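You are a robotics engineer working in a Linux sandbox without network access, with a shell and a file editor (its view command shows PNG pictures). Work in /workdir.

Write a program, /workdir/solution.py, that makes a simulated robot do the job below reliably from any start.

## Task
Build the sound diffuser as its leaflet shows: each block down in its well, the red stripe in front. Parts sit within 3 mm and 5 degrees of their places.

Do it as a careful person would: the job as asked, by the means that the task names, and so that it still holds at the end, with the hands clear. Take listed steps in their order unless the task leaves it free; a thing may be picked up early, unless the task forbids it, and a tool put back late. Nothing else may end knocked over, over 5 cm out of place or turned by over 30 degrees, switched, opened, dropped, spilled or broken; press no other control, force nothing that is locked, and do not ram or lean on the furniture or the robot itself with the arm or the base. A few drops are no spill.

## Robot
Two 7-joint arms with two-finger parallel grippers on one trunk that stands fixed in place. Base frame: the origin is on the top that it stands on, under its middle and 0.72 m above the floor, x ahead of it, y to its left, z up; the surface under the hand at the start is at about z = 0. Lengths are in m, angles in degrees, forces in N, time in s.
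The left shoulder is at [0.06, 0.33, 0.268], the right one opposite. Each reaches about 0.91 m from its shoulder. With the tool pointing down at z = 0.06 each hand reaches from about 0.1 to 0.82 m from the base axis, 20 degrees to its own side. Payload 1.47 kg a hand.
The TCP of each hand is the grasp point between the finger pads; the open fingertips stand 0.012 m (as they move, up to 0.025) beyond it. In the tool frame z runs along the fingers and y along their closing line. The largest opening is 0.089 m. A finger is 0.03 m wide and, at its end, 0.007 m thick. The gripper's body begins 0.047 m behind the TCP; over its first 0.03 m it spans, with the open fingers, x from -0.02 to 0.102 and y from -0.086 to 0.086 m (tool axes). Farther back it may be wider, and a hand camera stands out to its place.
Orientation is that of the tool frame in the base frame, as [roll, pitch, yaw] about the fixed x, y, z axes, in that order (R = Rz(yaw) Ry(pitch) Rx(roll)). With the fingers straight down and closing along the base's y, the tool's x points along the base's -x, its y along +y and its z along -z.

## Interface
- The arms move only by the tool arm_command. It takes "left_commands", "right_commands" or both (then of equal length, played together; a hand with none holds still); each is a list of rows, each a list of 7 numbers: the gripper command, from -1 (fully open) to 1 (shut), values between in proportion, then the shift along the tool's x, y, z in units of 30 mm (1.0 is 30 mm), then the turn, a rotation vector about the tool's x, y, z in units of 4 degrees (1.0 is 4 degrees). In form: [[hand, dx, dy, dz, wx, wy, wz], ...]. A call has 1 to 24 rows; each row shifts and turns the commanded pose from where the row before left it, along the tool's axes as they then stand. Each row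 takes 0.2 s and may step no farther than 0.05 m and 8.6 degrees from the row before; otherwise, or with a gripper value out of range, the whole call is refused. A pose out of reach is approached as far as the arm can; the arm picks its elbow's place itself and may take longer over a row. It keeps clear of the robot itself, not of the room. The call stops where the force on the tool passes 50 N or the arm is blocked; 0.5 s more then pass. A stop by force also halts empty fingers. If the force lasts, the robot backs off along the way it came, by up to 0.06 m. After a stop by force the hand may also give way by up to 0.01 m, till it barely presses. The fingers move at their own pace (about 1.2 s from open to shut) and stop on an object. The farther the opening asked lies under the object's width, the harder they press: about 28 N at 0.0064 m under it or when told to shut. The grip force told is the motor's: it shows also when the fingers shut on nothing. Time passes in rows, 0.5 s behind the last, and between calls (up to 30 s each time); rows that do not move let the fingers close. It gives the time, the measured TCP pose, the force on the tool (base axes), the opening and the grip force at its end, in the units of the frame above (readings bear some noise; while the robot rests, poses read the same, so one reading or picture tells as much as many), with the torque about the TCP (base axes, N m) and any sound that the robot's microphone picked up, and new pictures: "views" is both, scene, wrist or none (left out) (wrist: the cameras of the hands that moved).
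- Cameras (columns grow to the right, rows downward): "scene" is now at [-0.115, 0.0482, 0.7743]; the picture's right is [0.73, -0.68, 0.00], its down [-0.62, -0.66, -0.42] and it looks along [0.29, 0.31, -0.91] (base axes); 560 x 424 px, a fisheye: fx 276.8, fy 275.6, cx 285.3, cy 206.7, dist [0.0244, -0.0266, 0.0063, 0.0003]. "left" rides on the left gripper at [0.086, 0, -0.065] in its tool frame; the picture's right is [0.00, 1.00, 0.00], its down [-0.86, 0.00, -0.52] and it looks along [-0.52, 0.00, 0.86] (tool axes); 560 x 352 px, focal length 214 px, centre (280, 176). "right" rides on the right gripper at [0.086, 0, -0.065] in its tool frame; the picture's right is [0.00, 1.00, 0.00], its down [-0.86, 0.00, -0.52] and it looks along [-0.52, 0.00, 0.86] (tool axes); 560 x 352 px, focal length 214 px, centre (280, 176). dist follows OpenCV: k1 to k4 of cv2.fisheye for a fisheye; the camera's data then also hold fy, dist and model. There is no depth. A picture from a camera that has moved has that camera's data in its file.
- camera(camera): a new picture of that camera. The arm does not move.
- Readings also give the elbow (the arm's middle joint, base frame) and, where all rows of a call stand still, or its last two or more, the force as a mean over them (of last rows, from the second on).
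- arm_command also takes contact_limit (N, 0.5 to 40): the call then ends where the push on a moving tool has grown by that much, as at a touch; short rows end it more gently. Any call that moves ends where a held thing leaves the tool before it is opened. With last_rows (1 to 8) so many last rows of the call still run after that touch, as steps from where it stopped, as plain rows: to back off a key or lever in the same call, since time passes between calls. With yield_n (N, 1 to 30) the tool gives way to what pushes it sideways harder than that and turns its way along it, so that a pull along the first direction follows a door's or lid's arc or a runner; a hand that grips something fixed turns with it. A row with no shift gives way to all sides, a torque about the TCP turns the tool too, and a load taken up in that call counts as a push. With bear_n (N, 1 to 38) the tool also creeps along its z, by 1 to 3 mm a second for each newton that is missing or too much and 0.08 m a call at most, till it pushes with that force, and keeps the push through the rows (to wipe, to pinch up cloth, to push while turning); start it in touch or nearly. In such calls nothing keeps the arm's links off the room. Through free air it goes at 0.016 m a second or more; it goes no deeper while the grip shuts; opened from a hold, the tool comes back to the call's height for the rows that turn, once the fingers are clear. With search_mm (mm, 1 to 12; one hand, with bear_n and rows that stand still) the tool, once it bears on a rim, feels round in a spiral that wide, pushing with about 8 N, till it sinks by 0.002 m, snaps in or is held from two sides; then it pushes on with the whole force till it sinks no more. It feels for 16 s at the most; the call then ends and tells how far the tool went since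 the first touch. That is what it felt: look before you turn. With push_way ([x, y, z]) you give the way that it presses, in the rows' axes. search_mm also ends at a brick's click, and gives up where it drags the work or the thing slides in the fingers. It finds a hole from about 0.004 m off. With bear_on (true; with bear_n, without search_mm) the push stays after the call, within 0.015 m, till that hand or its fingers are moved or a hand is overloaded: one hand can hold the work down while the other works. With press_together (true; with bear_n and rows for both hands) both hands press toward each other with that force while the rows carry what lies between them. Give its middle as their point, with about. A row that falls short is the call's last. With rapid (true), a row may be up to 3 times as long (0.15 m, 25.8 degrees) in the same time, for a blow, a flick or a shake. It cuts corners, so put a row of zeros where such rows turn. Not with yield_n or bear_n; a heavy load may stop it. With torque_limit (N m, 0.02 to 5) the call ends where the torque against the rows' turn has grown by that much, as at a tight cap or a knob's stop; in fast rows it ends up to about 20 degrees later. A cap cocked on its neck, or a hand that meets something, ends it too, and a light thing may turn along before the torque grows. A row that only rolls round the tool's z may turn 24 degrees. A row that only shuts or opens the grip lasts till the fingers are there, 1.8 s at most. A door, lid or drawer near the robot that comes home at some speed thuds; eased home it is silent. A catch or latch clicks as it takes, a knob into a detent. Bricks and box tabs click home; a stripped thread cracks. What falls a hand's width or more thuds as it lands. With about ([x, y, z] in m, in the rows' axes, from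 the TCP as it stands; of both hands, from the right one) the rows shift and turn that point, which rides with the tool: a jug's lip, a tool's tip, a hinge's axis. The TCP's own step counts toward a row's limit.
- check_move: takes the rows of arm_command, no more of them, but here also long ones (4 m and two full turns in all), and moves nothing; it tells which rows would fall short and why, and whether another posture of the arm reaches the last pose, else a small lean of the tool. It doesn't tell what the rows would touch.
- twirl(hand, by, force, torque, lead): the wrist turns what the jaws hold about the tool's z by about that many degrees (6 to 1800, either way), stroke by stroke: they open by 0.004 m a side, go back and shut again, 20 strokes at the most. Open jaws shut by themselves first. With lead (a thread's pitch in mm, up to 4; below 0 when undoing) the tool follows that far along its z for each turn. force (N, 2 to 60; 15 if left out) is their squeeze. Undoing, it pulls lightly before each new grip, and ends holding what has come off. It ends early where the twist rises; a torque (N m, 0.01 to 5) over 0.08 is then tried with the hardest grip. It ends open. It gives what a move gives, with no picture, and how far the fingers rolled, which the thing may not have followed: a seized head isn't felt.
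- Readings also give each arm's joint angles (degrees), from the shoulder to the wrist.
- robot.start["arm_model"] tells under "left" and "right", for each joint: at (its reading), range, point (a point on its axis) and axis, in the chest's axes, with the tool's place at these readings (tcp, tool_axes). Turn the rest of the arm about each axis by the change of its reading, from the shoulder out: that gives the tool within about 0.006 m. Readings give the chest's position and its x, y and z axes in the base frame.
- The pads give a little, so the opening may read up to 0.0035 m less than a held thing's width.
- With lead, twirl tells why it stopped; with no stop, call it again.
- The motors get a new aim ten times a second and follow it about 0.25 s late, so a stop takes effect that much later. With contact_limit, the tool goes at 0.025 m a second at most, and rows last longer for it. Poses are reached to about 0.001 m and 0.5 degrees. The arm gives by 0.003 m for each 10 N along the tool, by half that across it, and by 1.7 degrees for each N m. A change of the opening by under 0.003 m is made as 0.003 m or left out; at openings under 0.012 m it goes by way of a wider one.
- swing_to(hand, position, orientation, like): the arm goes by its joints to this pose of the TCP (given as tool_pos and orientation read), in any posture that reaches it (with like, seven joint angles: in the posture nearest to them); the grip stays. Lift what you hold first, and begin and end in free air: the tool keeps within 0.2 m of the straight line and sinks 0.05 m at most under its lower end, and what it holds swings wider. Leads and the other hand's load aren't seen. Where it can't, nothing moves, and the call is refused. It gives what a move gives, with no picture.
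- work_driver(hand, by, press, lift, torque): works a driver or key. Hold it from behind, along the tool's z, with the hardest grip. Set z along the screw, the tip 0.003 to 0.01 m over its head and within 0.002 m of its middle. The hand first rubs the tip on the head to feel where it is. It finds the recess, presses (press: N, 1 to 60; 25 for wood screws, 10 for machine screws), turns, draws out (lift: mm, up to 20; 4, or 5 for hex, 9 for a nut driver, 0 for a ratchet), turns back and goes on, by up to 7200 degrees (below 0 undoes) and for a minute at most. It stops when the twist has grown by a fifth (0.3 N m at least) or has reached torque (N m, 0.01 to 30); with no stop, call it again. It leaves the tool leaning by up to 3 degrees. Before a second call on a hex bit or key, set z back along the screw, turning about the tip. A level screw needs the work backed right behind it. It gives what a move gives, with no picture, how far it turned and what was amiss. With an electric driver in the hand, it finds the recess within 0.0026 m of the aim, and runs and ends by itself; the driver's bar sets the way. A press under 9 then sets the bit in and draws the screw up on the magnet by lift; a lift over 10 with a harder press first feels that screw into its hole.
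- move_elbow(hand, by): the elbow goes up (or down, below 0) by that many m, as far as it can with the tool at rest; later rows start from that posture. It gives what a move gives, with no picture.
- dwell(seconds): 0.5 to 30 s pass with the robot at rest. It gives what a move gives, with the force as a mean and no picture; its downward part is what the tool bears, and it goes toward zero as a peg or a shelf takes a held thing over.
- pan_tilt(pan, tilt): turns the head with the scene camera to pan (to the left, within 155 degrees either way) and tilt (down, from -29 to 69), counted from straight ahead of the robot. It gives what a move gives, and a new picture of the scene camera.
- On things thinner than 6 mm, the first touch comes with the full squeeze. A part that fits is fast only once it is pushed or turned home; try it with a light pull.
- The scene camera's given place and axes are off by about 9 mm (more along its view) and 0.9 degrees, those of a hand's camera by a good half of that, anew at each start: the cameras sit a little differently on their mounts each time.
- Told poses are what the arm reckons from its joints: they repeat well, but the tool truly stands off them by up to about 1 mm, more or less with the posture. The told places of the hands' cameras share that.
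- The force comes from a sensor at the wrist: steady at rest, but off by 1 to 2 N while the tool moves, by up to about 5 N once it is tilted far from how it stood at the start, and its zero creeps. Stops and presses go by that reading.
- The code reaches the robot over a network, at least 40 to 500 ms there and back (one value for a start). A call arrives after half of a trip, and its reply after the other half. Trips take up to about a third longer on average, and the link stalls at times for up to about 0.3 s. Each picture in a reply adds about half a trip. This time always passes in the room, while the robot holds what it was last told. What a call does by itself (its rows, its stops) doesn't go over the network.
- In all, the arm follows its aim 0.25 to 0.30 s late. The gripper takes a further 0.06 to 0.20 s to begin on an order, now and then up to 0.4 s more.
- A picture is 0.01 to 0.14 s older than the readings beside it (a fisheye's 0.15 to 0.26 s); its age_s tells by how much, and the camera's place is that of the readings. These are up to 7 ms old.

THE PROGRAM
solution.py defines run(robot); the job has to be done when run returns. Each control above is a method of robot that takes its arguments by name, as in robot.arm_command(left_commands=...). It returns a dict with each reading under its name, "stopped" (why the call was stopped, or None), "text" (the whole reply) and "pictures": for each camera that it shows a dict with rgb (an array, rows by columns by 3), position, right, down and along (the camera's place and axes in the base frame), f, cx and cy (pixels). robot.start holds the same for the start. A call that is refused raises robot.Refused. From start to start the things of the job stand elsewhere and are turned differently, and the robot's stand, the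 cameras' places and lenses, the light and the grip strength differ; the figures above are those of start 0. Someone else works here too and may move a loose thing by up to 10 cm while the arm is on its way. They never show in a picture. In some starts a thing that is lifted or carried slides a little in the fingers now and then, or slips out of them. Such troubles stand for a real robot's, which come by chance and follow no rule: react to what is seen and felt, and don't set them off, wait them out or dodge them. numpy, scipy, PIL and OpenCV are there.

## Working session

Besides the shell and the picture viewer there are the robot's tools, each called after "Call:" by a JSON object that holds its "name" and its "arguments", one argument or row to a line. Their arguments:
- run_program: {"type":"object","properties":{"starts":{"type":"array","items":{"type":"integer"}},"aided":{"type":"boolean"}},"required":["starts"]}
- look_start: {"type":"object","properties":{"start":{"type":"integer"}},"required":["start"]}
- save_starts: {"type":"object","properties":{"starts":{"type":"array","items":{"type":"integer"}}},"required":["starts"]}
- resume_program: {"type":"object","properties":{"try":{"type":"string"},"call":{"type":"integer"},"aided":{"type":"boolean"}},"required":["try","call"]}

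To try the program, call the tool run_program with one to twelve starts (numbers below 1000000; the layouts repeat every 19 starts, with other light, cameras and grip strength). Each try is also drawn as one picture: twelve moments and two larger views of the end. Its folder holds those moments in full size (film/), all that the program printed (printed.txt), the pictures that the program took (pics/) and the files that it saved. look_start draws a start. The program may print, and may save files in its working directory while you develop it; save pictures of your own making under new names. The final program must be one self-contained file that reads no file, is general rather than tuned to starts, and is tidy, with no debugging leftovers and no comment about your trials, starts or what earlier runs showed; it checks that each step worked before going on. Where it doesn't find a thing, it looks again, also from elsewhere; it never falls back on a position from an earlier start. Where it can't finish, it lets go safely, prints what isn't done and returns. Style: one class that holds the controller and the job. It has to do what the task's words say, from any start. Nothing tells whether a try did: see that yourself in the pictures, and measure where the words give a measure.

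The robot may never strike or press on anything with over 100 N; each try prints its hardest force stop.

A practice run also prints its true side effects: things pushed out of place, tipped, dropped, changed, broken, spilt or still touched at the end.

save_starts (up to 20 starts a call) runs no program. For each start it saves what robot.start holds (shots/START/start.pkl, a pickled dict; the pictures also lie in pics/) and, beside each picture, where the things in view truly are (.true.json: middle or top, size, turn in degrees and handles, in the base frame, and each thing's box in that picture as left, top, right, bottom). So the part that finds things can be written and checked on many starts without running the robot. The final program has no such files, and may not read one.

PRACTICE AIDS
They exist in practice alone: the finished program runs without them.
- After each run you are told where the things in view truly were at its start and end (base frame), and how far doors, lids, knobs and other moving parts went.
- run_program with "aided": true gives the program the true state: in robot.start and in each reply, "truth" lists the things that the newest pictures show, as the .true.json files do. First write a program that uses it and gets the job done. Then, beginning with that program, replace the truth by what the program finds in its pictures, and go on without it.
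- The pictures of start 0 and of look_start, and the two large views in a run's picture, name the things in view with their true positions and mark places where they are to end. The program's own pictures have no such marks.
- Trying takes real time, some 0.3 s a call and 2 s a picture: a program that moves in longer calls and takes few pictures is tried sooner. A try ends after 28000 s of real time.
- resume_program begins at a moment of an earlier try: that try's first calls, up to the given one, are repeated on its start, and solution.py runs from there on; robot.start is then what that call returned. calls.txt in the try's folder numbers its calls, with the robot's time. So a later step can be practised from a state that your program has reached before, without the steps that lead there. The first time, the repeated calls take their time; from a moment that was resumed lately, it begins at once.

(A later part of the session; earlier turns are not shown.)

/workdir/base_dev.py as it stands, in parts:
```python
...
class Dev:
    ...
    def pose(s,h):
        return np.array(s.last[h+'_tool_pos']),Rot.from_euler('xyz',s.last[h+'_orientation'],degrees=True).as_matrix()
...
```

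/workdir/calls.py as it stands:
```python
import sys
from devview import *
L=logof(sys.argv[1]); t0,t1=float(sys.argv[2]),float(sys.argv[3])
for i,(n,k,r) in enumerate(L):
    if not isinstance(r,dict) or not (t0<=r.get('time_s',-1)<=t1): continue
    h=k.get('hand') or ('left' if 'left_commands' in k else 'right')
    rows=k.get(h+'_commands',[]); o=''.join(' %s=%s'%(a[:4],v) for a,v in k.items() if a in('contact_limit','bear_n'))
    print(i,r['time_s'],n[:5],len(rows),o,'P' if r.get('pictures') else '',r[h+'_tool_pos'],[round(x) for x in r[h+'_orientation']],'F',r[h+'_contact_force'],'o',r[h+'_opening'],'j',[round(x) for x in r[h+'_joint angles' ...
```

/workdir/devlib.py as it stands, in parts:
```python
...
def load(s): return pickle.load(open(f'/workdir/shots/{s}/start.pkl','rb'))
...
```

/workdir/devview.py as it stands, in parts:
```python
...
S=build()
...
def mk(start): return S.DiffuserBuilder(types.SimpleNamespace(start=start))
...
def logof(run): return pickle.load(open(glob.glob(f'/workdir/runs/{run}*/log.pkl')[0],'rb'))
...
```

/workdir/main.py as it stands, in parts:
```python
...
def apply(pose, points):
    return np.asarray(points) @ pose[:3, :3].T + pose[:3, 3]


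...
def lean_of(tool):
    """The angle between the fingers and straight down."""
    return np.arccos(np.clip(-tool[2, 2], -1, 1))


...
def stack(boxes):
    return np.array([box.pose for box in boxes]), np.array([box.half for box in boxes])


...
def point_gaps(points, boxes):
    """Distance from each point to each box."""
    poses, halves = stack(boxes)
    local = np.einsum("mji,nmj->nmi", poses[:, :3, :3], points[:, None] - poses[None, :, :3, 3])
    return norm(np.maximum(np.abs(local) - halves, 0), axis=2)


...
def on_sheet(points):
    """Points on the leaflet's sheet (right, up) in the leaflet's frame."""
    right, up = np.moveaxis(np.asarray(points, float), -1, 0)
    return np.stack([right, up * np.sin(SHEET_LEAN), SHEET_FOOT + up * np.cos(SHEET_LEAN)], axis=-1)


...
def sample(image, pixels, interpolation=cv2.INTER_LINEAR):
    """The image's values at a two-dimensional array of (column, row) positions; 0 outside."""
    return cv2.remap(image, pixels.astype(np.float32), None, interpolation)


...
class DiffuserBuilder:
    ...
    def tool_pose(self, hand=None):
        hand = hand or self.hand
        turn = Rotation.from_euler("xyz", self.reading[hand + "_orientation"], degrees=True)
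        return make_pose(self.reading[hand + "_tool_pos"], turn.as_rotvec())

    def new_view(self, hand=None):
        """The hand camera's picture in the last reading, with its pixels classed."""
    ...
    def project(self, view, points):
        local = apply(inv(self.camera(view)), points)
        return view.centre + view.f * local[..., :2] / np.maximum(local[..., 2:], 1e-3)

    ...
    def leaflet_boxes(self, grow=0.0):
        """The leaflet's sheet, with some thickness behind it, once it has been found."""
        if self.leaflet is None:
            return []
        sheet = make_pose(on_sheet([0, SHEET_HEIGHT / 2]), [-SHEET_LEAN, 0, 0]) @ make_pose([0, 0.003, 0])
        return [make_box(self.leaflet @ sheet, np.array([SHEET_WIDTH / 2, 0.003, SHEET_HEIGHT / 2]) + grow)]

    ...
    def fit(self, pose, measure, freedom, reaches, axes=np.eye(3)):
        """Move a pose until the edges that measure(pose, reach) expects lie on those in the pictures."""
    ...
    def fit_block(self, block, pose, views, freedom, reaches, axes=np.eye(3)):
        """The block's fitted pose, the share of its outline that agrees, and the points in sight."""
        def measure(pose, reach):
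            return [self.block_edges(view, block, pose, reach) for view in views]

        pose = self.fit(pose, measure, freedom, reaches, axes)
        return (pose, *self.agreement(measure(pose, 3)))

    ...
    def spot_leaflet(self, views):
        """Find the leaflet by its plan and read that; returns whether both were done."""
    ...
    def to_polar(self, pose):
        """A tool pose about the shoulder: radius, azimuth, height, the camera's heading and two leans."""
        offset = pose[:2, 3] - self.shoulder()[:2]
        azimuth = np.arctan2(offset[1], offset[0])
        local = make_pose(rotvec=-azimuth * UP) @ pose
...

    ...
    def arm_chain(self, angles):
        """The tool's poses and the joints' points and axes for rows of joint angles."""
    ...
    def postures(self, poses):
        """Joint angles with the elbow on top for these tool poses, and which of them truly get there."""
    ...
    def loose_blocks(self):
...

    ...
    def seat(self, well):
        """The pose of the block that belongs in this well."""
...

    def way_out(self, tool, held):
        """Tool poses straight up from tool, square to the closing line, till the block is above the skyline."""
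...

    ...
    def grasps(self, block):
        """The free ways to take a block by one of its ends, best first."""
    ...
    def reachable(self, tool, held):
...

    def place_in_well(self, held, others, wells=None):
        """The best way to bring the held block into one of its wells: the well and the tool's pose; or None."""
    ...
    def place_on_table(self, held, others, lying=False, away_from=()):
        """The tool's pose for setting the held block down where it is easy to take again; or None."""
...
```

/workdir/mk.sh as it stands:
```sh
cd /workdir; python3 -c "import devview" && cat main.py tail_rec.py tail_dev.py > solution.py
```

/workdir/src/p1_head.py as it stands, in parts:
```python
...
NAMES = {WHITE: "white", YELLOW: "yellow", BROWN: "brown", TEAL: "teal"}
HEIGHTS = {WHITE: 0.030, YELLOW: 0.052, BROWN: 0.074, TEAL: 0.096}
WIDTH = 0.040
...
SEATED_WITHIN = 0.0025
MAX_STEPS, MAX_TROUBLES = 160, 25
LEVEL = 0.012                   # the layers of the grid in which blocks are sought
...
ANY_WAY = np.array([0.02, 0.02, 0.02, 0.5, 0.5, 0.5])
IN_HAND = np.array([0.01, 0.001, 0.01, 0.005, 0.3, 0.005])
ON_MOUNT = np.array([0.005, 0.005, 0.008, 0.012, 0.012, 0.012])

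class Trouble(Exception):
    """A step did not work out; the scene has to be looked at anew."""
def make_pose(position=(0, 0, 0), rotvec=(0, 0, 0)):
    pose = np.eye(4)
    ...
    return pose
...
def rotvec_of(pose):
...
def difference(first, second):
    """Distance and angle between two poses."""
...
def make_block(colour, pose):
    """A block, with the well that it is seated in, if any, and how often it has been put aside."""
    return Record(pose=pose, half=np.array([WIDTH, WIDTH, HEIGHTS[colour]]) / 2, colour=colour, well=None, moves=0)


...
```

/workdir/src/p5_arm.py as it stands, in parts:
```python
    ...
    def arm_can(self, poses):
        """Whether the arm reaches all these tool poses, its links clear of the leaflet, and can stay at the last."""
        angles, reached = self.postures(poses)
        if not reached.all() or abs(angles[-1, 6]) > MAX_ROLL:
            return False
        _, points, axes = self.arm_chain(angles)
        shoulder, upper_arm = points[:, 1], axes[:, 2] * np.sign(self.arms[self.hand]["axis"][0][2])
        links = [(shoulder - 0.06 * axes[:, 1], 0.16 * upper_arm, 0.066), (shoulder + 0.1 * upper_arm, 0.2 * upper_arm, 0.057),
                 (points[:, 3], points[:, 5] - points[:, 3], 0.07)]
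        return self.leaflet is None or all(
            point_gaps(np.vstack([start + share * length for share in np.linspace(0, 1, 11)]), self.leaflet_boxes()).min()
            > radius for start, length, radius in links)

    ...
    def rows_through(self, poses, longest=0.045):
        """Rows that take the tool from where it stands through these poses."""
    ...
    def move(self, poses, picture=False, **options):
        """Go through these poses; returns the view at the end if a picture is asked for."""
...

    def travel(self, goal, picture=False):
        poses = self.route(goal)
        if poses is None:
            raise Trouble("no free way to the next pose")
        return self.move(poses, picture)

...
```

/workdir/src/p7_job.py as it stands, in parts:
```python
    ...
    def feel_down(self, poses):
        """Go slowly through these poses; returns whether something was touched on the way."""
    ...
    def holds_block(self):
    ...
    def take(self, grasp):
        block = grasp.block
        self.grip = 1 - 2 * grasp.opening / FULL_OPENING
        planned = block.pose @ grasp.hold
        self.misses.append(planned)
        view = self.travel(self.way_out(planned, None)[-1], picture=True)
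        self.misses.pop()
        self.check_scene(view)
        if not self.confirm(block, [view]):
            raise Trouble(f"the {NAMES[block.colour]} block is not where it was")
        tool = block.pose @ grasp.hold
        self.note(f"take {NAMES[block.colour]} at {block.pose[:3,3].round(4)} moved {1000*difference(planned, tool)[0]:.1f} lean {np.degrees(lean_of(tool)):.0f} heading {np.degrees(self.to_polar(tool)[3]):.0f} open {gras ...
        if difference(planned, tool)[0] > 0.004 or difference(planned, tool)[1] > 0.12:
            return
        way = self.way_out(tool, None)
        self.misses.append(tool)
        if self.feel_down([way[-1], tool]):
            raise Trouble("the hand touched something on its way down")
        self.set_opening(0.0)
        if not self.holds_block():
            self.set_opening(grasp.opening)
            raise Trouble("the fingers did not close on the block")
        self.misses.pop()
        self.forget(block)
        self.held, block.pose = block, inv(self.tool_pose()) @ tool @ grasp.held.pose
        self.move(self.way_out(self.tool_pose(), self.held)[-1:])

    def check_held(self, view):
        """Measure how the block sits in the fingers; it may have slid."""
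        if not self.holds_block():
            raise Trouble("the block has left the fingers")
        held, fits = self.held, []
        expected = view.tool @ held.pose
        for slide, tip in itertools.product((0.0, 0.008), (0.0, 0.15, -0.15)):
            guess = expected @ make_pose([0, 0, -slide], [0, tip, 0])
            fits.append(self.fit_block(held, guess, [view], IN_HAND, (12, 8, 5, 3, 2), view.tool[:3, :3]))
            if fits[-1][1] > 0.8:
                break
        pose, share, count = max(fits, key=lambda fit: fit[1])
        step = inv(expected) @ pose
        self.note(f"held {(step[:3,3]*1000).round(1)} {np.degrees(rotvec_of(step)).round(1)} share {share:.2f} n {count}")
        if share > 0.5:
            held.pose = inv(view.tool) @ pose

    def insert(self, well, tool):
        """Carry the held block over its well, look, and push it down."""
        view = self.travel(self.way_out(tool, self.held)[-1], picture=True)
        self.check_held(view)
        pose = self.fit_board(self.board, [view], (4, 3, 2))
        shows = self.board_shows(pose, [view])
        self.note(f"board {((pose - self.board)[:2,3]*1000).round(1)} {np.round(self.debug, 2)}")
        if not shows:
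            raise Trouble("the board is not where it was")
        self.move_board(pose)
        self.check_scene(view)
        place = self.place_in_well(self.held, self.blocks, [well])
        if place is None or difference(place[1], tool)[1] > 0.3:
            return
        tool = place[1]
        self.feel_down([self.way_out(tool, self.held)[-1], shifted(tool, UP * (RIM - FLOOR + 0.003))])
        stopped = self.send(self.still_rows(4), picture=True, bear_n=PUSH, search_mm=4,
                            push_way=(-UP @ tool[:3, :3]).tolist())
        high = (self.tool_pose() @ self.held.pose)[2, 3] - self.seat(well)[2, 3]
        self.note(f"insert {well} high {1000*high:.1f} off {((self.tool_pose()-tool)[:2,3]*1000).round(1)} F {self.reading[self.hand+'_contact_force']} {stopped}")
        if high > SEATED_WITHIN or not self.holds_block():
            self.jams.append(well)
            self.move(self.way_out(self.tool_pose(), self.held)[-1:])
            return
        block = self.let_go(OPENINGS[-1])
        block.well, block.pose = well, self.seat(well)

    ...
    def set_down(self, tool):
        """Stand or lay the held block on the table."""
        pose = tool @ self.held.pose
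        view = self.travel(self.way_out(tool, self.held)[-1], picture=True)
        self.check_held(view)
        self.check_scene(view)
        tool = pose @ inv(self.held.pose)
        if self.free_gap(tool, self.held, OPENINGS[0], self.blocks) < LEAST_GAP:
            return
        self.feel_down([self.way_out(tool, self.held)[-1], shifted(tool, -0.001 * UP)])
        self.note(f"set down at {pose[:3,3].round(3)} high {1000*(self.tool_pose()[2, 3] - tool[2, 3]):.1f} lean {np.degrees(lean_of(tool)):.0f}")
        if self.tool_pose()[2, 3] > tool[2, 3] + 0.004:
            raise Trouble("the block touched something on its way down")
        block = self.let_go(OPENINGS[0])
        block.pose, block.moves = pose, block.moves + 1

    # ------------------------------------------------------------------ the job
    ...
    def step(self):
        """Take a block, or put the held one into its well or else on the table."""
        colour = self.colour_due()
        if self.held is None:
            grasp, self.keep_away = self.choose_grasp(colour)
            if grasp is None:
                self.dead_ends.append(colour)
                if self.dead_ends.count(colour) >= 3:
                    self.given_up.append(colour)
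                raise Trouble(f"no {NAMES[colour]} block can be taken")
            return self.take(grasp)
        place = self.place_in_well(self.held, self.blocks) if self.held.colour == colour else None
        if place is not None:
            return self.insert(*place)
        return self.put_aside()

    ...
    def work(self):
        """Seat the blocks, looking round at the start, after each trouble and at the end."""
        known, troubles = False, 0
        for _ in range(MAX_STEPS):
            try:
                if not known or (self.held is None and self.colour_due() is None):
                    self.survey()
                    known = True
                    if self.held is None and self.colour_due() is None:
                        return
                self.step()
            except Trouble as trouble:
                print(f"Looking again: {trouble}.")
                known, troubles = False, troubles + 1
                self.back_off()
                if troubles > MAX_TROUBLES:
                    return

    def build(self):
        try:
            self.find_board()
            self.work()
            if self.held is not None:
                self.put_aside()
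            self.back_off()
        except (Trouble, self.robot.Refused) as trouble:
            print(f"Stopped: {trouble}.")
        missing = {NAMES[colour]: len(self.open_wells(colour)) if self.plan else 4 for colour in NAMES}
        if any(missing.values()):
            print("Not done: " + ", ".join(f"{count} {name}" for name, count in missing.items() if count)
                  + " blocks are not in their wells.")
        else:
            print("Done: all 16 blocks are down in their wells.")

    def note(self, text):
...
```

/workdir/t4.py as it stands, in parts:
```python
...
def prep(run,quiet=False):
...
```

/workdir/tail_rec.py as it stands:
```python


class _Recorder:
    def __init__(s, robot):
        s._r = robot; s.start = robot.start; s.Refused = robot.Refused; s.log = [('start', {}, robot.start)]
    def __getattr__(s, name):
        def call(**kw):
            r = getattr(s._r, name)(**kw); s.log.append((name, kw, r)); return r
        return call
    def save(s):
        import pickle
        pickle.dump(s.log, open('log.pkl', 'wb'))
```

```bash
cd /workdir && cat > t14.py <<'E'
from devview import *
L=logof('013'); st=pickle.load(open(glob.glob('runs/013*/state.pkl')[0],'rb')); b=mk(L[0][2]); vars(b).update(st); b.misses=[]
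def gaps(q):
    _,P,A=b.arm_chain(np.radians([q])); sh=P[:,1]; up=-A[:,2]
    o=[S.point_gaps(sh+a*up-0.06*A[:,1],b.leaflet_boxes())[0,0] for a in np.linspace(0,.16,9)]
    c=[S.point_gaps(sh+a*up,b.leaflet_boxes())[0,0] for a in np.linspace(.1,.3,11)]
    return 'offset %.3f at %d centre %.3f at %d'%(min(o),np.argmin(o),min(c),np.argmin(c))
b.reading=L[38][2]
k=[k for k in b.loose_blocks() if k.colour==S.WHITE][0]; print(k.pose, b.to_polar(k.pose@S.DOWNWARD))
for g in b.grasps(k)[:60]:
    T=g.block.pose@g.hold; q,ok=b.postures([T]); q=np.degrees(q[0])
    others=[o for o in b.blocks if o is not k]
    r=b.reachable(T,g.held)
    if ok[0]: print('lean %.0f head %.0f'%(np.degrees(S.lean_of(T)),np.degrees(b.to_polar(T)[3])),'cost %.2f'%g.cost,q.round(0),gaps(q),r, r and b.place_on_table(g.held,others) is not None)
E
python3 t14.py
```

```text
[[ 0.9962  0.0876 -0.      0.7093]
 [-0.0876  0.9962 -0.      0.6728]
 [ 0.      0.      1.      0.015 ]
 [ 0.      0.      0.      1.    ]] [ 0.7342  0.4856  0.015  -0.5733  0.     -0.    ]
lean 7 head -33 cost -0.63 [-29.  64.   0.  50.   5.  60. -36.] offset 0.048 at 4 centre 0.062 at 0 False False
lean 7 head -33 cost -0.58 [-29.  64.   0.  50.   5.  60. -36.] offset 0.048 at 4 centre 0.063 at 0 False False
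lean 7 head 147 cost -0.56 [-29.  64.   0.  50.   5.  60. 144.] offset 0.048 at 4 centre 0.062 at 0 False False
lean 7 head 147 cost -0.51 [-29.  64.   0.  50.   5.  60. 144.] offset 0.048 at 4 centre 0.063 at 0 False False
lean 14 head -33 cost -0.43 [-30.  57.   0.  65.  11.  47. -42.] offset 0.057 at 3 centre 0.074 at 0 False False
lean 14 head 58 cost -0.43 [-24.  63.   0.  54. -15.  57.  68.] offset 0.051 at 4 centre 0.063 at 0 False False
lean 14 head -122 cost -0.40 [ -24.   63.    0.   54.  -15.   57. -112.] offset 0.051 at 4 centre 0.063 at 0 False False
lean 14 head -33 cost -0.40 [-30.  57.   0.  65.  11.  47. -42.] offset 0.057 at 3 centre 0.075 at 0 False False
lean 14 head 58 cost -0.40 [-24.  62.   0.  54. -14.  58.  68.] offset 0.051 at 4 centre 0.064 at 0 False False
lean 14 head -122 cost -0.36 [ -24.   63.    0.   54.  -14.   58. -112.] offset 0.051 at 4 centre 0.064 at 0 False False
lean 14 head 147 cost -0.36 [-30.  57.   0.  65.  11.  47. 138.] offset 0.057 at 3 centre 0.074 at 0 False False
lean 14 head 147 cost -0.32 [-30.  57.   0.  65.  11.  47. 138.] offset 0.057 at 3 centre 0.075 at 0 False False
lean 22 head -33 cost -0.19 [-31.  52.   0.  76.  22.  35. -52.] offset 0.062 at 3 centre 0.083 at 0 False False
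lean 22 head 58 cost -0.19 [-22.  59.   0.  62. -25.  51.  77.] offset 0.057 at 4 centre 0.069 at 0 False False
lean 22 head -122 cost -0.16 [ -22.   59.    0.   62.  -25.   51. -103.] offset 0.057 at 4 centre 0.069 at 0 False False
lean 22 head -33 cost -0.12 [-31.  53.   0.  76.  22.  35. -52.] offset 0.061 at 3 centre 0.082 at 0 False False
lean 22 head 58 cost -0.12 [-22.  59.   0.  62. -25.  51.  77.] offset 0.056 at 4 centre 0.069 at 0 False False
lean 22 head 147 cost -0.11 [-31.  52.   0.  76.  22.  35. 128.] offset 0.062 at 3 centre 0.083 at 0 False False
lean 22 head -122 cost -0.08 [ -22.   59.    0.   62.  -25.   51. -103.] offset 0.056 at 4 centre 0.069 at 0 False False
lean 22 head 147 cost -0.04 [-31.  53.   0.  76.  22.  35. 128.] offset 0.061 at 3 centre 0.082 at 0 False False
lean 30 head -33 cost 0.07 [-31.  50.   0.  83.  39.  27. -68.] offset 0.064 at 3 centre 0.087 at 0 False False
lean 30 head 58 cost 0.07 [-21.  57.   0.  68. -37.  48.  88.] offset 0.060 at 4 centre 0.072 at 0 False False
```

```bash
cd /workdir && python3 t12.py 2>&1 | head -12; python3 - <<'E'
from devview import *
for s in range(19):
    T={}
    for f in glob.glob(f'shots/{s}/**/*.true.json',recursive=True):
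        d=json.load(open(f)); d=d if isinstance(d,list) else d.get('things',d)
        for t in d: T[(t['name'],tuple(np.round(t['centre'],2)))]=t
    T=list(T.values())
    print(s,[(t['name'],np.round(t['centre'],3).tolist(),t.get('yaw')) for t in T if 'block' not in t['name']])
E
```

```text
[0.3268 0.3845 0.    ] 90.14556697981007 [[0.1789 0.1741 0.2622]
 [0.1778 0.5941 0.2622]]
[-29.9, 55.8, -0.1, 64.6, 10.8, 48.3, -41.3] offset 0.059 at 3 centre 0.077 at 0
45 54 offset 0.057 at 3 centre 0.088 at 0
35 56 offset 0.057 at 3 centre 0.079 at 0
25 58.5 offset 0.057 at 4 centre 0.071 at 0
12 59 offset 0.060 at 4 centre 0.067 at 0
0 70 offset 0.047 at 5 centre 0.047 at 0
-12 77 offset 0.037 at 6 centre 0.033 at 1
0 [('diffuser board', [0.484, 0.367, 0.019], 87.0)]
1 [('diffuser board', [0.467, 0.388, 0.019], 94.0)]
2 [('diffuser board', [0.52, 0.382, 0.019], 88.0)]
3 [('diffuser board', [0.477, 0.369, 0.019], 86.0)]
4 [('diffuser board', [0.458, 0.38, 0.019], 90.0)]
5 [('diffuser board', [0.505, 0.386, 0.019], 83.0)]
6 [('diffuser board', [0.383, -0.44, 0.019], -94.0)]
7 [('diffuser board', [0.342, -0.362, 0.019], -89.0)]
8 [('diffuser board', [0.483, 0.362, 0.019], 91.0)]
9 [('diffuser board', [0.623, 0.377, 0.019], -88.0)]
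10 [('diffuser board', [0.506, 0.365, 0.019], -92.0)]
11 [('diffuser board', [0.475, 0.362, 0.019], 90.0)]
12 [('diffuser board', [0.337, -0.421, 0.019], -87.0)]
13 [('diffuser board', [0.476, 0.375, 0.019], 93.0)]
14 [('diffuser board', [0.458, 0.38, 0.019], 90.0)]
15 [('diffuser board', [0.489, 0.389, 0.019], 94.0)]
16 [('diffuser board', [0.369, -0.432, 0.019], -91.0)]
17 [('diffuser board', [0.47, 0.389, 0.019], 89.0)]
18 [('diffuser board', [0.498, 0.393, 0.019], -90.0)]
```

```bash
cd /workdir && ls runs/013_start0/film runs/013_start0/pics | head -50; python3 calls.py 013 140 160 200
```

```text
runs/013_start0/film:
00_0s.png
01_14s.png
02_32s.png
03_59s.png
04_72s.png
05_87s.png
06_100s.png
07_116s.png
08_131s.png
09_155s.png
10_172s.png
11_187s.png

runs/013_start0/pics:
000_left.json
000_left.png
000_right.json
000_right.png
000_scene.json
000_scene.png
006_left.json
006_left.png
008_left.json
008_left.png
009_left.json
009_left.png
011_left.json
011_left.png
012_left.json
012_left.png
014_left.json
014_left.png
015_left.json
015_left.png
019_left.json
019_left.png
020_left.json
020_left.png
026_left.json
026_left.png
029_left.json
029_left.png
032_left.json
032_left.png
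038_left.json
038_left.png
041_left.json
041_left.png
046_left.json
38 140.6 arm_c 1   [0.431, 0.3914, 0.0706] [-180, 1, -93] F [-0.1, 0.1, 0.1] o 0.05 j [-24, -1, 14, 148, 0, 33, -102] 
39 146.7 arm_c 22  P [0.7039, 0.6744, 0.1349] [180, -14, -6] F [-0.2, 0.3, 0.2] o 0.0639 j [-30, 51, 0, 61, 10, 58, -41] 
40 151.7 arm_c 6  cont=5.0  [0.7049, 0.6733, 0.0579] [-180, -14, -5] F [0.2, 0.4, -0.2] o 0.0639 j [-30, 56, 0, 65, 11, 48, -41] stopped in row 6 (left hand): the arm was blocked (upper arm on something outside); the commanded pose is now the measured one
41 153.3 arm_c 2   [0.7048, 0.6738, 0.1384] [-180, -14, -5] F [-0.2, 0.4, 0.2] o 0.0639 j [-30, 50, 0, 61, 10, 58, -40] 
42 154.6 arm_c 1   [0.705, 0.6736, 0.1399] [-180, -14, -5] F [0.0, 0.1, 0.1] o 0.0639 j [-30, 50, 0, 61, 10, 58, -40] 
43 155.8 arm_c 1   [0.705, 0.6736, 0.1398] [-180, -14, -5] F [0.1, 0.1, 0.2] o 0.0639 j [-30, 50, 0, 61, 10, 58, -40] 
44 157.1 arm_c 1   [0.705, 0.6736, 0.1398] [-180, -14, -5] F [0.1, 0.1, 0.1] o 0.0639 j [-30, 50, 0, 61, 10, 58, -40] 
45 158.4 arm_c 1   [0.705, 0.6736, 0.1398] [-180, -14, -5] F [0.0, 0.1, 0.1] o 0.0639 j [-30, 50, 0, 61, 10, 58, -40] 
46 159.7 arm_c 1   [0.705, 0.6736, 0.1398] [-180, -14, -5] F [0.2, 0.1, 0.1] o 0.0639 j [-30, 50, 0, 61, 10, 58, -40] 
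```

```bash
cd /workdir && grep -il "side" runs/*/printed.txt; ls runs/011_start0/pics runs/010_start6/pics | head -40; python3 - <<'E'
from t4 import *
b,R,V,T=prep('011_start0',True); b.spot_leaflet(V)
best=None
ims=[]
for v in V:
    g=np.stack(np.meshgrid(np.linspace(-.21,.21,840),np.linspace(.297,0,594)),-1)
    im=S.sample(v.rgb,b.project(v,S.apply(b.leaflet,S.on_sheet(g))))
    ims.append(((im.sum(2)>0).mean(),im[:,:,::-1].astype(np.uint8)))
ims.sort(key=lambda x:-x[0]); cv2.imwrite('tmp/a.png',ims[0][1])
E
```

```text
runs/004_start0/printed.txt
runs/007_start0/printed.txt
runs/011_start14/printed.txt
runs/010_start6/pics:
000_left.json
000_left.png
000_right.json
000_right.png
000_scene.json
000_scene.png

runs/011_start0/pics:
000_left.json
000_left.png
000_right.json
000_right.png
000_scene.json
000_scene.png
006_left.json
006_left.png
008_left.json
008_left.png
009_left.json
009_left.png
011_left.json
011_left.png
012_left.json
012_left.png
014_left.json
014_left.png
017_left.json
017_left.png
020_left.json
020_left.png
```

View /workdir/tmp/a.png

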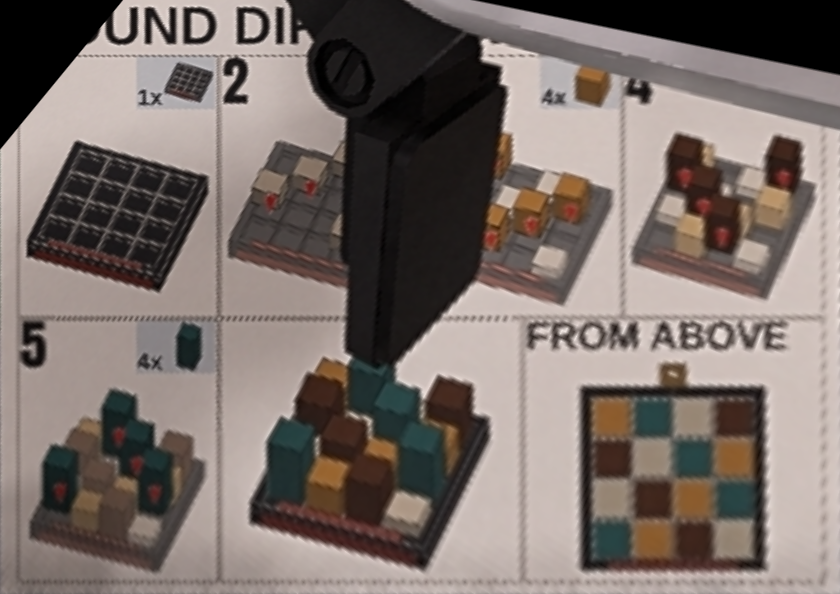

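```bash
cd /workdir && python3 - <<'E'
import re
def sub(f,a,b):
    s=open(f).read(); assert s.count(a)==1,(f,a,s.count(a)); open(f,'w').write(s.replace(a,b))
sub('src/p5_arm.py','0.16 * upper_arm, 0.066)','0.16 * upper_arm, 0.0615)')
sub('src/p1_head.py','''IN_HAND = np.array([0.01, 0.001, 0.01, 0.005, 0.3, 0.005])
''','''SLIDING = np.array([0.01, 0.001, 0.01, 0.005, 0.005, 0.005])
SLIDING_AND_TIPPING = np.array([0.01, 0.001, 0.01, 0.005, 0.3, 0.005])
''')
sub('src/p1_head.py','''    """A block, with the well that it is seated in, if any, and how often it has been put aside."""
    return Record(pose=pose, half=np.array([WIDTH, WIDTH, HEIGHTS[colour]]) / 2, colour=colour, well=None, moves=0)
''','''    """A block, with the well that it is seated in, if any, and how often it has jammed and been put aside."""
    half = np.array([WIDTH, WIDTH, HEIGHTS[colour]]) / 2
    return Record(pose=pose, half=half, colour=colour, well=None, jams=0, moves=0)
''')
sub('src/p7_job.py','''        held, fits = self.held, []
        expected = view.tool @ held.pose
        for slide, tip in itertools.product((0.0, 0.008), (0.0, 0.15, -0.15)):
            guess = expected @ make_pose([0, 0, -slide], [0, tip, 0])
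            fits.append(self.fit_block(held, guess, [view], IN_HAND, (12, 8, 5, 3, 2), view.tool[:3, :3]))
            if fits[-1][1] > 0.8:
                break
        pose, share, count = max(fits, key=lambda fit: fit[1])
        step = inv(expected) @ pose
        self.note(f"held {(step[:3,3]*1000).round(1)} {np.degrees(rotvec_of(step)).round(1)} share {share:.2f} n {count}")
        if share > 0.5:
            held.pose = inv(view.tool) @ pose
''','''        expected, fits = view.tool @ self.held.pose, []
        for tip, slide in itertools.product((None, 0.0, 0.15, -0.15), (0.0, 0.008)):
            guess = expected @ make_pose([0, 0, -slide], [0, tip or 0.0, 0])
            freedom, penalty = (SLIDING, 0.0) if tip is None else (SLIDING_AND_TIPPING, 0.12)
            pose, share, _ = self.fit_block(self.held, guess, [view], freedom, (12, 8, 5, 3, 2), view.tool[:3, :3])
            fits.append((share - penalty, pose))
            if share > 0.87:
                break
        share, pose = max(fits, key=lambda fit: fit[0])
        step = inv(expected) @ pose
        self.note(f"held {(step[:3,3]*1000).round(1)} {np.degrees(rotvec_of(step)).round(1)} share {share:.2f} fits {len(fits)}")
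        if share > 0.5:
            self.held.pose = inv(view.tool) @ pose
''')
sub('src/p7_job.py','''        self.misses.append(tool)
        if self.feel_down([way[-1], tool]):
            raise Trouble("the hand touched something on its way down")
''','''        self.misses.append(tool)
        if not self.in_reach([way[-1], tool]):
            self.note("not in reach")
            return
        if self.feel_down([way[-1], tool]) or difference(self.tool_pose(), tool)[0] > 0.003:
            raise Trouble("the hand did not get down to the block")
''')
sub('src/p5_arm.py','''    def travel(self, goal, picture=False):''','''    def in_reach(self, poses):
        """Whether the robot itself finds that it can go through these poses."""
        rows = np.array(self.rows_through(poses)[:24], float).tolist()
        return "every row is in reach" in self.robot.check_move(**{self.hand + "_commands": rows})["text"]

    def travel(self, goal, picture=False):''')
sub('src/p7_job.py','''        high = (self.tool_pose() @ self.held.pose)[2, 3] - self.seat(well)[2, 3]
        self.note(f"insert {well} high {1000*high:.1f} off {((self.tool_pose()-tool)[:2,3]*1000).round(1)} F {self.reading[self.hand+'_contact_force']} {stopped}")
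        if high > SEATED_WITHIN or not self.holds_block():
            self.jams.append(well)
            self.move(self.way_out(self.tool_pose(), self.held)[-1:])
            return
''','''        self.note(f"insert {well} high {1000*((self.tool_pose() @ self.held.pose)[2, 3] - self.seat(well)[2, 3]):.1f} off {((self.tool_pose()-tool)[:2,3]*1000).round(1)} F {self.reading[self.hand+'_contact_force']} {(stopped or '')[30:70]}")
        self.check_held(self.new_view())
        if (self.tool_pose() @ self.held.pose)[2, 3] > self.seat(well)[2, 3] + SEATED_WITHIN:
            self.jams.append(well)
            self.held.jams += 1
            raise Trouble(f"the {NAMES[self.held.colour]} block did not go down into its well")
''')
sub('src/p7_job.py','''        block.pose, block.moves = pose, block.moves + 1
''','''        block.pose, block.jams, block.moves = pose, 0, block.moves + 1
''')
sub('src/p7_job.py','''        place = self.place_in_well(self.held, self.blocks) if self.held.colour == colour else None
''','''        due = self.held.colour == colour and self.held.jams < 2
        place = self.place_in_well(self.held, self.blocks) if due else None
''')
sub('src/p7_job.py','''            except Trouble as trouble:
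                print(f"Looking again: {trouble}.")
''','''            except (Trouble, self.robot.Refused) as trouble:
                print(f"Looking again: {trouble}.")
                self.note(f"TROUBLE {trouble}")
''')
sub('src/p1_head.py','MAX_STEPS, MAX_TROUBLES = 160, 25','MAX_STEPS, MAX_TROUBLES = 160, 8')
E
bash mk.sh && python3 t10.py
```

```text
011_start0 403 10s w0/64/14 w0/64/14 w0/64/14 w30/64/11>[0.68 0.27] w0/64/14 y0/50/28 y0/64/28 y0/64/28 b0/64/28>[0.68 0.27] y0/64/28 b0/50/28 b0/64/28 b0/64/18 b0/64/18 t0/64/28 t0/64/28 t0/64/28 t0/64/28
012_start14 454 7s w7/50/11 w0/64/14 w0/64/14 w0/64/14 y0/64/18 y0/64/28 y0/50/28 y0/64/28 b0/64/28 b14/64/28 b0/64/18 b0/64/18 t0/64/28 t0/64/28 t0/64/28 t0/64/28
012_start5 391 8s w0/50/14 w0/64/14 w0/64/11 w14/64/11 y0/64/28 y0/64/28 y0/64/28 b0/64/14>[0.62 0.56] y0/64/28 b0/64/28 b0/64/28 b0/64/18 b0/64/18 t0/64/28 t0/64/28 t0/64/28 t0/64/28
012_start9 452 7s w0/64/14 w0/64/14 w0/64/14 w0/64/14 y0/64/28 y0/64/28 y0/64/28 y0/64/28 b0/64/28 b0/64/28 b0/64/18 b0/64/18 t0/64/28 t0/64/18 t0/64/28 t0/64/28
012_start16 400 9s w30/64/11>[ 0.26 -0.67] w22/64/11>[ 0.3  -0.13] w0/64/14 w0/64/14 w0/64/14 w0/64/14 y0/64/28 y0/64/28 y0/64/28 y0/64/28 b7/64/28 b0/50/28 b0/64/18 b0/64/18 t0/64/28 t0/64/28 t0/64/28 t0/64/28
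```

Call:
{"name": "run_program", "arguments": {
  "starts": [0,6,9,12,14,5],
  "aided": true
}}

```text
start 0: the program ran to its end; ended at 1283 s after 351 calls; force stops 0; side effects: none; picture: runs/014_start0/film.png
truly, at the start (base frame, m): diffuser board middle [0.484, 0.367, 0.019], turned 87.0 degrees; white diffuser block middle [0.693, 0.285, 0.015], turned 169.0 degrees; white diffuser block middle [0.655, 0.55, 0.015], turned 127.0 degrees; white diffuser block middle [0.609, 0.195, 0.015], turned 108.0 degrees; white diffuser block middle [0.709, 0.673, 0.015], turned 85.0 degrees; yellow diffuser block middle [0.482, 0.196, 0.026], turned 46.0 degrees; yellow diffuser block middle [0.685, 0.476, 0.026], turned -49.0 degrees; yellow diffuser block middle [0.414, 0.223, 0.026], turned 86.0 degrees; yellow diffuser block middle [0.503, 0.533, 0.026], turned 81.0 degrees; brown diffuser block middle [0.509, 0.118, 0.037], turned 83.0 degrees; brown diffuser block middle [0.429, 0.544, 0.037], turned 79.0 degrees; brown diffuser block middle [0.66, 0.076, 0.037], turned 92.0 degrees; brown diffuser block middle [0.511, 0.612, 0.037], turned 68.0 degrees; teal diffuser block middle [0.384, 0.157, 0.048], turned 110.0 degrees; teal diffuser block middle [0.501, 0.027, 0.048], turned 91.0 degrees; teal diffuser block middle [0.416, 0.607, 0.048], turned 100.0 degrees
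truly, at the end (base frame, m): diffuser board middle [0.473, 0.356, 0.019], turned 84.0 degrees; white diffuser block middle [0.461, 0.335, 0.041], turned 174.0 degrees; white diffuser block middle [0.422, 0.383, 0.041], turned 84.0 degrees; white diffuser block middle [0.5, 0.287, 0.041], turned 84.0 degrees; yellow diffuser block middle [0.508, 0.374, 0.052], turned -6.0 degrees; yellow diffuser block middle [0.548, 0.326, 0.052], turned -96.0 degrees; yellow diffuser block middle [0.47, 0.422, 0.052], turned 84.0 degrees; yellow diffuser block middle [0.412, 0.296, 0.052], turned 84.0 degrees; brown diffuser block middle [0.552, 0.369, 0.063], turned -96.0 degrees; brown diffuser block middle [0.456, 0.291, 0.063], turned -6.0 degrees; brown diffuser block middle [0.504, 0.33, 0.063], turned 84.0 degrees; brown diffuser block middle [0.426, 0.427, 0.063], turned 84.0 degrees; teal diffuser block middle [0.476, 0.166, 0.048], turned -1.0 degrees; teal diffuser block middle [0.543, 0.282, 0.074], turned 84.0 degrees; teal diffuser block middle [0.513, 0.418, 0.074], turned 84.0 degrees; teal diffuser block middle [0.465, 0.378, 0.074], turned 174.0 degrees
Looking again: the yellow block did not go down into its well.
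Looking again: the arm did not get there (stopped in row 3 (left hand): the held thing left the tool; the commanded pose is now the measured one).
Looking again: the yellow block did not go down into its well.
Looking again: the yellow block did not go down into its well.
Looking again: the arm did not get there (stopped in row 13 (left hand): the held thing left the tool; the commanded pose is now the measured one).
Looking again: the arm did not get there (stopped in row 3 (left hand): the held thing left the tool; the commanded pose is now the measured one).
Looking again: the yellow block did not go down into its well.
Looking again: the arm did not get there (None).
Looking again: the board is not where it was.
Not done: 1 teal blocks are not in their wells.
cpu 64

start 6: the program ran to its end; ended at 1852 s after 571 calls; force stops 0; side effects: none; picture: runs/014_start6/film.png
truly, at the start (base frame, m): diffuser board middle [0.383, -0.44, 0.019], turned -94.0 degrees; white diffuser block middle [0.182, -0.295, 0.015], turned -81.0 degrees; white diffuser block middle [0.175, -0.58, 0.015], turned -56.0 degrees; white diffuser block middle [0.262, -0.19, 0.015], turned -94.0 degrees; white diffuser block middle [0.265, -0.703, 0.015], turned -75.0 degrees; yellow diffuser block middle [0.377, -0.266, 0.026], turned -90.0 degrees; yellow diffuser block middle [0.18, -0.471, 0.026], turned -105.0 degrees; yellow diffuser block middle [0.467, -0.285, 0.026], turned -81.0 degrees; yellow diffuser block middle [0.331, -0.611, 0.026], turned -77.0 degrees; brown diffuser block middle [0.363, -0.177, 0.037], turned -101.0 degrees; brown diffuser block middle [0.426, -0.588, 0.037], turned -78.0 degrees; brown diffuser block middle [0.174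, -0.153, 0.037], turned -82.0 degrees; brown diffuser block middle [0.372, -0.69, 0.037], turned -67.0 degrees; teal diffuser block middle [0.435, -0.207, 0.048], turned -100.0 degrees; teal diffuser block middle [0.339, -0.072, 0.048], turned -97.0 degrees; teal diffuser block middle [0.44, -0.657, 0.048], turned -66.0 degrees
truly, at the end (base frame, m): diffuser board middle [0.35, -0.444, 0.019], turned -94.0 degrees; white diffuser block middle [0.191, -0.62, 0.015], turned -90.0 degrees; white diffuser block middle [0.401, -0.469, 0.041], turned 176.0 degrees; white diffuser block middle [0.267, -0.503, 0.041], turned 176.0 degrees; white diffuser block middle [0.265, -0.703, 0.015], turned -75.0 degrees; yellow diffuser block middle [0.377, -0.266, 0.026], turned -90.0 degrees; yellow diffuser block middle [0.18, -0.471, 0.026], turned -105.0 degrees; yellow diffuser block middle [0.467, -0.285, 0.026], turned -81.0 degrees; yellow diffuser block middle [0.331, -0.611, 0.026], turned -77.0 degrees; brown diffuser block middle [0.363, -0.177, 0.037], turned -101.0 degrees; brown diffuser block middle [0.426, -0.588, 0.037], turned -78.0 degrees; brown diffuser block middle [0.174, -0.153, 0.037], turned -82.0 degrees; brown diffuser block middle [0.372, -0.69, 0.037], turned -67.0 degrees; teal diffuser block middle [0.435, -0.207, 0.048], turned -100.0 degrees; teal diffuser block middle [0.339, -0.072, 0.048], turned -97.0 degrees; teal diffuser block middle [0.44, -0.657, 0.048], turned -66.0 degrees
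Looking again: the board is not where it was.
Looking again: the board is not where it was.
Looking again: the white block is not where it was.
Looking again: the white block did not go down into its well.
Looking again: the white block did not go down into its well.
Not done: 3 white, 4 yellow, 4 brown, 4 teal blocks are not in their wells.
cpu 72

start 9: the program ran to its end; ended at 1399 s after 342 calls; force stops 0; side effects: df white0 on the floor; df yellow2 is still touched; picture: runs/014_start9/film.png
truly, at the start (base frame, m): diffuser board middle [0.623, 0.377, 0.019], turned -88.0 degrees; white diffuser block middle [0.642, 0.212, 0.015], turned 81.0 degrees; white diffuser block middle [0.657, 0.619, 0.015], turned 83.0 degrees; white diffuser block middle [0.557, 0.197, 0.015], turned 93.0 degrees; white diffuser block middle [0.603, 0.712, 0.015], turned 74.0 degrees; yellow diffuser block middle [0.424, 0.309, 0.026], turned 55.0 degrees; yellow diffuser block middle [0.623, 0.549, 0.026], turned 100.0 degrees; yellow diffuser block middle [0.486, 0.236, 0.026], turned -97.0 degrees; yellow diffuser block middle [0.505, 0.567, 0.026], turned 108.0 degrees; brown diffuser block middle [0.479, 0.16, 0.037], turned -40.0 degrees; brown diffuser block middle [0.469, 0.421, 0.037], turned 82.0 degrees; brown diffuser block middle [0.644, 0.098, 0.037], turned 74.0 degrees; brown diffuser block middle [0.419, 0.535, 0.037], turned 155.0 degrees; teal diffuser block middle [0.413, 0.139, 0.048], turned 91.0 degrees; teal diffuser block middle [0.503, 0.077, 0.048], turned 104.0 degrees; teal diffuser block middle [0.344, 0.64, 0.048], turned 103.0 degrees
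truly, at the end (base frame, m): diffuser board middle [0.565, 0.345, 0.019], turned -86.0 degrees; white diffuser block middle [0.528, 0.409, 0.041], turned 94.0 degrees; white diffuser block middle [0.492, 0.275, 0.041], turned 94.0 degrees; white diffuser block middle [0.574, 0.367, 0.041], turned -176.0 degrees; yellow diffuser block middle [0.615, 0.414, 0.052], turned 94.0 degrees; yellow diffuser block middle [0.591, 0.557, 0.026], turned 91.0 degrees; yellow diffuser block middle [0.49, 0.618, 0.029], turned -121.0 degrees; yellow diffuser block middle [0.487, 0.363, 0.052], turned 94.0 degrees; brown diffuser block middle [0.479, 0.16, 0.037], turned -40.0 degrees; brown diffuser block middle [0.428, 0.413, 0.037], turned 94.0 degrees; brown diffuser block middle [0.644, 0.098, 0.037], turned 74.0 degrees; brown diffuser block middle [0.419, 0.535, 0.037], turned 155.0 degrees; teal diffuser block middle [0.413, 0.139, 0.048], turned 91.0 degrees; teal diffuser block middle [0.503, 0.077, 0.048], turned 104.0 degrees; teal diffuser block middle [0.344, 0.64, 0.048], turned 103.0 degrees; teal diffuser block middle [0.416, 0.055, 0.048], turned 106.0 degrees
Looking again: the arm did not get there (None).
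Looking again: the yellow block did not go down into its well.
Looking again: the block touched something on its way down.
Looking again: the board is not where it was.
Looking again: the arm did not get there (stopped in row 9 (left hand): the held thing left the tool; the commanded pose is now the measured one).
Looking again: no white block can be taken.
Looking again: no white block can be taken.
Looking again: the block touched something on its way down.
Looking again: the block touched something on its way down.
Stopped: the block touched something on its way down.
Not done: 4 white, 3 yellow, 4 brown, 4 teal blocks are not in their wells.
cpu 149

start 12: the program ran to its end; ended at 1413 s after 417 calls; force stops 0; side effects: none; picture: runs/014_start12/film.png
truly, at the start (base frame, m): diffuser board middle [0.337, -0.421, 0.019], turned -87.0 degrees; white diffuser block middle [0.208, -0.277, 0.015], turned -86.0 degrees; white diffuser block middle [0.185, -0.625, 0.015], turned -83.0 degrees; white diffuser block middle [0.276, -0.254, 0.015], turned 96.0 degrees; white diffuser block middle [0.215, -0.69, 0.015], turned -63.0 degrees; yellow diffuser block middle [0.336, -0.264, 0.026], turned -95.0 degrees; yellow diffuser block middle [0.281, -0.582, 0.026], turned 38.0 degrees; yellow diffuser block middle [0.431, -0.263, 0.026], turned 106.0 degrees; yellow diffuser block middle [0.373, -0.606, 0.026], turned -107.0 degrees; brown diffuser block middle [0.416, -0.152, 0.037], turned -97.0 degrees; brown diffuser block middle [0.441, -0.617, 0.037], turned -90.0 degrees; brown diffuser block middle [0.233, -0.132, 0.037], turned -127.0 degrees; brown diffuser block middle [0.342, -0.679, 0.037], turned -25.0 degrees; teal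 diffuser block middle [0.503, -0.186, 0.048], turned -99.0 degrees; teal diffuser block middle [0.355, -0.134, 0.048], turned -86.0 degrees; teal diffuser block middle [0.418, -0.696, 0.048], turned -141.0 degrees
truly, at the end (base frame, m): diffuser board middle [0.297, -0.424, 0.019], turned -82.0 degrees; white diffuser block middle [0.254, -0.364, 0.041], turned 8.0 degrees; white diffuser block middle [0.23, -0.501, 0.041], turned -82.0 degrees; white diffuser block middle [0.304, -0.401, 0.041], turned -81.0 degrees; white diffuser block middle [0.286, -0.623, 0.015], turned -30.0 degrees; yellow diffuser block middle [0.34, -0.352, 0.052], turned -82.0 degrees; yellow diffuser block middle [0.316, -0.488, 0.052], turned 98.0 degrees; brown diffuser block middle [0.223, -0.458, 0.063], turned -171.0 degrees; brown diffuser block middle [0.297, -0.358, 0.063], turned 8.0 degrees; brown diffuser block middle [0.36, -0.481, 0.063], turned 98.0 degrees; brown diffuser block middle [0.418, -0.648, 0.02], turned -77.0 degrees; teal diffuser block middle [0.503, -0.186, 0.048], turned -99.0 degrees; teal diffuser block middle [0.355, -0.134, 0.048], turned -86.0 degrees; teal diffuser block middle [0.419, -0.697, 0.048], turned -140.0 degrees; teal diffuser block middle [0.507, -0.101, 0.048], turned -73.0 degrees; diffuser leaflet middle [0.591, -0.485, 0.133], turned -85.0 degrees
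Looking again: the yellow block did not go down into its well.
Looking again: the arm did not get there (stopped in row 4 (right hand): the held thing left the tool; the commanded pose is now the measured one).
Looking again: the yellow block did not go down into its well.
Looking again: the board is not where it was.
Looking again: the arm did not get there (stopped in row 2 (right hand): the held thing left the tool; the commanded pose is now the measured one).
Looking again: the arm did not get there (stopped in row 2 (right hand): the held thing left the tool; the commanded pose is now the measured one).
Looking again: the arm did not get there (stopped in row 3 (right hand): the held thing left the tool; the commanded pose is now the measured one).
Looking again: the board is not where it was.
Looking again: the board is not where it was.
Not done: 2 white, 2 yellow, 1 brown, 4 teal blocks are not in their wells.
cpu 60

start 14: the program ran to its end; ended at 829 s after 243 calls; force stops 0; side effects: none; picture: runs/014_start14/film.png
truly, at the start (base frame, m): diffuser board middle [0.458, 0.38, 0.019], turned 90.0 degrees; white diffuser block middle [0.651, 0.325, 0.015], turned 117.0 degrees; white diffuser block middle [0.554, 0.546, 0.015], turned 100.0 degrees; white diffuser block middle [0.558, 0.143, 0.015], turned 68.0 degrees; white diffuser block middle [0.604, 0.685, 0.015], turned 91.0 degrees; yellow diffuser block middle [0.485, 0.233, 0.026], turned 66.0 degrees; yellow diffuser block middle [0.672, 0.452, 0.026], turned -95.0 degrees; yellow diffuser block middle [0.398, 0.227, 0.026], turned 75.0 degrees; yellow diffuser block middle [0.468, 0.581, 0.026], turned 66.0 degrees; brown diffuser block middle [0.476,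 0.138, 0.037], turned 76.0 degrees; brown diffuser block middle [0.39, 0.531, 0.037], turned 110.0 degrees; brown diffuser block middle [0.663, 0.166, 0.037], turned 71.0 degrees; brown diffuser block middle [0.498, 0.646, 0.037], turned 94.0 degrees; teal diffuser block middle [0.398, 0.144, 0.048], turned 95.0 degrees; teal diffuser block middle [0.502, 0.066, 0.048], turned 114.0 degrees; teal diffuser block middle [0.382, 0.631, 0.048], turned 120.0 degrees
truly, at the end (base frame, m): diffuser board middle [0.443, 0.365, 0.019], turned 91.0 degrees; white diffuser block middle [0.479, 0.3, 0.041], turned 91.0 degrees; white diffuser block middle [0.434, 0.343, 0.041], turned 91.0 degrees; white diffuser block middle [0.389, 0.386, 0.041], turned 91.0 degrees; yellow diffuser block middle [0.432, 0.431, 0.052], turned -89.0 degrees; yellow diffuser block middle [0.476, 0.387, 0.052], turned -89.0 degrees; yellow diffuser block middle [0.391, 0.298, 0.052], turned 91.0 degrees; yellow diffuser block middle [0.522, 0.345, 0.052], turned 1.0 degrees; brown diffuser block middle [0.388, 0.43, 0.063], turned 91.0 degrees; brown diffuser block middle [0.435, 0.299, 0.063], turned 1.0 degrees; brown diffuser block middle [0.477, 0.344, 0.063], turned 91.0 degrees; brown diffuser block middle [0.52, 0.388, 0.063], turned 91.0 degrees; teal diffuser block middle [0.522, 0.3, 0.074], turned 92.0 degrees; teal diffuser block middle [0.502, 0.066, 0.048], turned 114.0 degrees; teal diffuser block middle [0.45, 0.179, 0.048], turned 90.0 degrees; teal diffuser block middle [0.475, 0.432, 0.074], turned -89.0 degrees
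Looking again: the yellow block did not go down into its well.
Looking again: the board is not where it was.
Looking again: the board is not where it was.
Looking again: the board is not where it was.
Looking again: no yellow block can be taken.
Looking again: no yellow block can be taken.
Looking again: the board is not where it was.
Looking again: no yellow block can be taken.
Looking again: the board is not where it was.
Not done: 2 teal blocks are not in their wells.
cpu 40

start 5: the program ran to its end; ended at 1439 s after 428 calls; force stops 0; side effects: none; picture: runs/014_start5/film.png
truly, at the start (base frame, m): diffuser board middle [0.505, 0.386, 0.019], turned 83.0 degrees; white diffuser block middle [0.576, 0.227, 0.015], turned 102.0 degrees; white diffuser block middle [0.575, 0.569, 0.015], turned 29.0 degrees; white diffuser block middle [0.588, 0.144, 0.015], turned 86.0 degrees; white diffuser block middle [0.69, 0.685, 0.015], turned 100.0 degrees; yellow diffuser block middle [0.493, 0.229, 0.026], turned -116.0 degrees; yellow diffuser block middle [0.671, 0.492, 0.026], turned 110.0 degrees; yellow diffuser block middle [0.401, 0.233, 0.026], turned 104.0 degrees; yellow diffuser block middle [0.488, 0.563, 0.026], turned 93.0 degrees; brown diffuser block middle [0.507, 0.151, 0.037], turned 105.0 degrees; brown diffuser block middle [0.425, 0.552, 0.037], turned 76.0 degrees; brown diffuser block middle [0.649, 0.165, 0.037], turned 91.0 degrees; brown diffuser block middle [0.496, 0.629, 0.037], turned 72.0 degrees; teal diffuser block middle [0.415, 0.162, 0.048], turned 81.0 degrees; teal diffuser block middle [0.471, 0.02, 0.048], turned 103.0 degrees; teal diffuser block middle [0.409, 0.621, 0.048], turned 79.0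 degrees
truly, at the end (base frame, m): diffuser board middle [0.475, 0.353, 0.019], turned 80.0 degrees; white diffuser block middle [0.497, 0.282, 0.041], turned 80.0 degrees; white diffuser block middle [0.562, 0.404, 0.041], turned -10.0 degrees; white diffuser block middle [0.461, 0.333, 0.041], turned 80.0 degrees; white diffuser block middle [0.425, 0.383, 0.041], turned 80.0 degrees; yellow diffuser block middle [0.547, 0.318, 0.052], turned -100.0 degrees; yellow diffuser block middle [0.658, 0.246, 0.026], turned 60.0 degrees; yellow diffuser block middle [0.411, 0.297, 0.052], turned 80.0 degrees; yellow diffuser block middle [0.578, 0.527, 0.026], turned 0.0 degrees; brown diffuser block middle [0.454, 0.29, 0.063], turned 80.0 degrees; brown diffuser block middle [0.433, 0.427, 0.063], turned -10.0 degrees; brown diffuser block middle [0.505, 0.326, 0.063], turned 80.0 degrees; teal diffuser block middle [0.415, 0.162, 0.048], turned 81.0 degrees; teal diffuser block middle [0.471, 0.02, 0.048], turned 103.0 degrees; teal diffuser block middle [0.407, 0.09, 0.048], turned -118.0 degrees; rack leaflet middle [0.236, -0.38, 0.133], turned 90.0 degrees
Looking again: the arm did not get there (stopped in row 3 (left hand): the held thing left the tool; the commanded pose is now the measured one).
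Looking again: the arm did not get there (stopped in row 3 (left hand): the held thing left the tool; the commanded pose is now the measured one).
Looking again: the white block did not go down into its well.
Looking again: the block touched something on its way down.
Looking again: the yellow block did not go down into its well.
Looking again: the yellow block is not where it was.
Looking again: the hand did not get down to the block.
Looking again: the block touched something on its way down.
Looking again: no white block can be taken.
Not done: 2 white, 2 yellow, 1 brown, 4 teal blocks are not in their wells.
cpu 63
```

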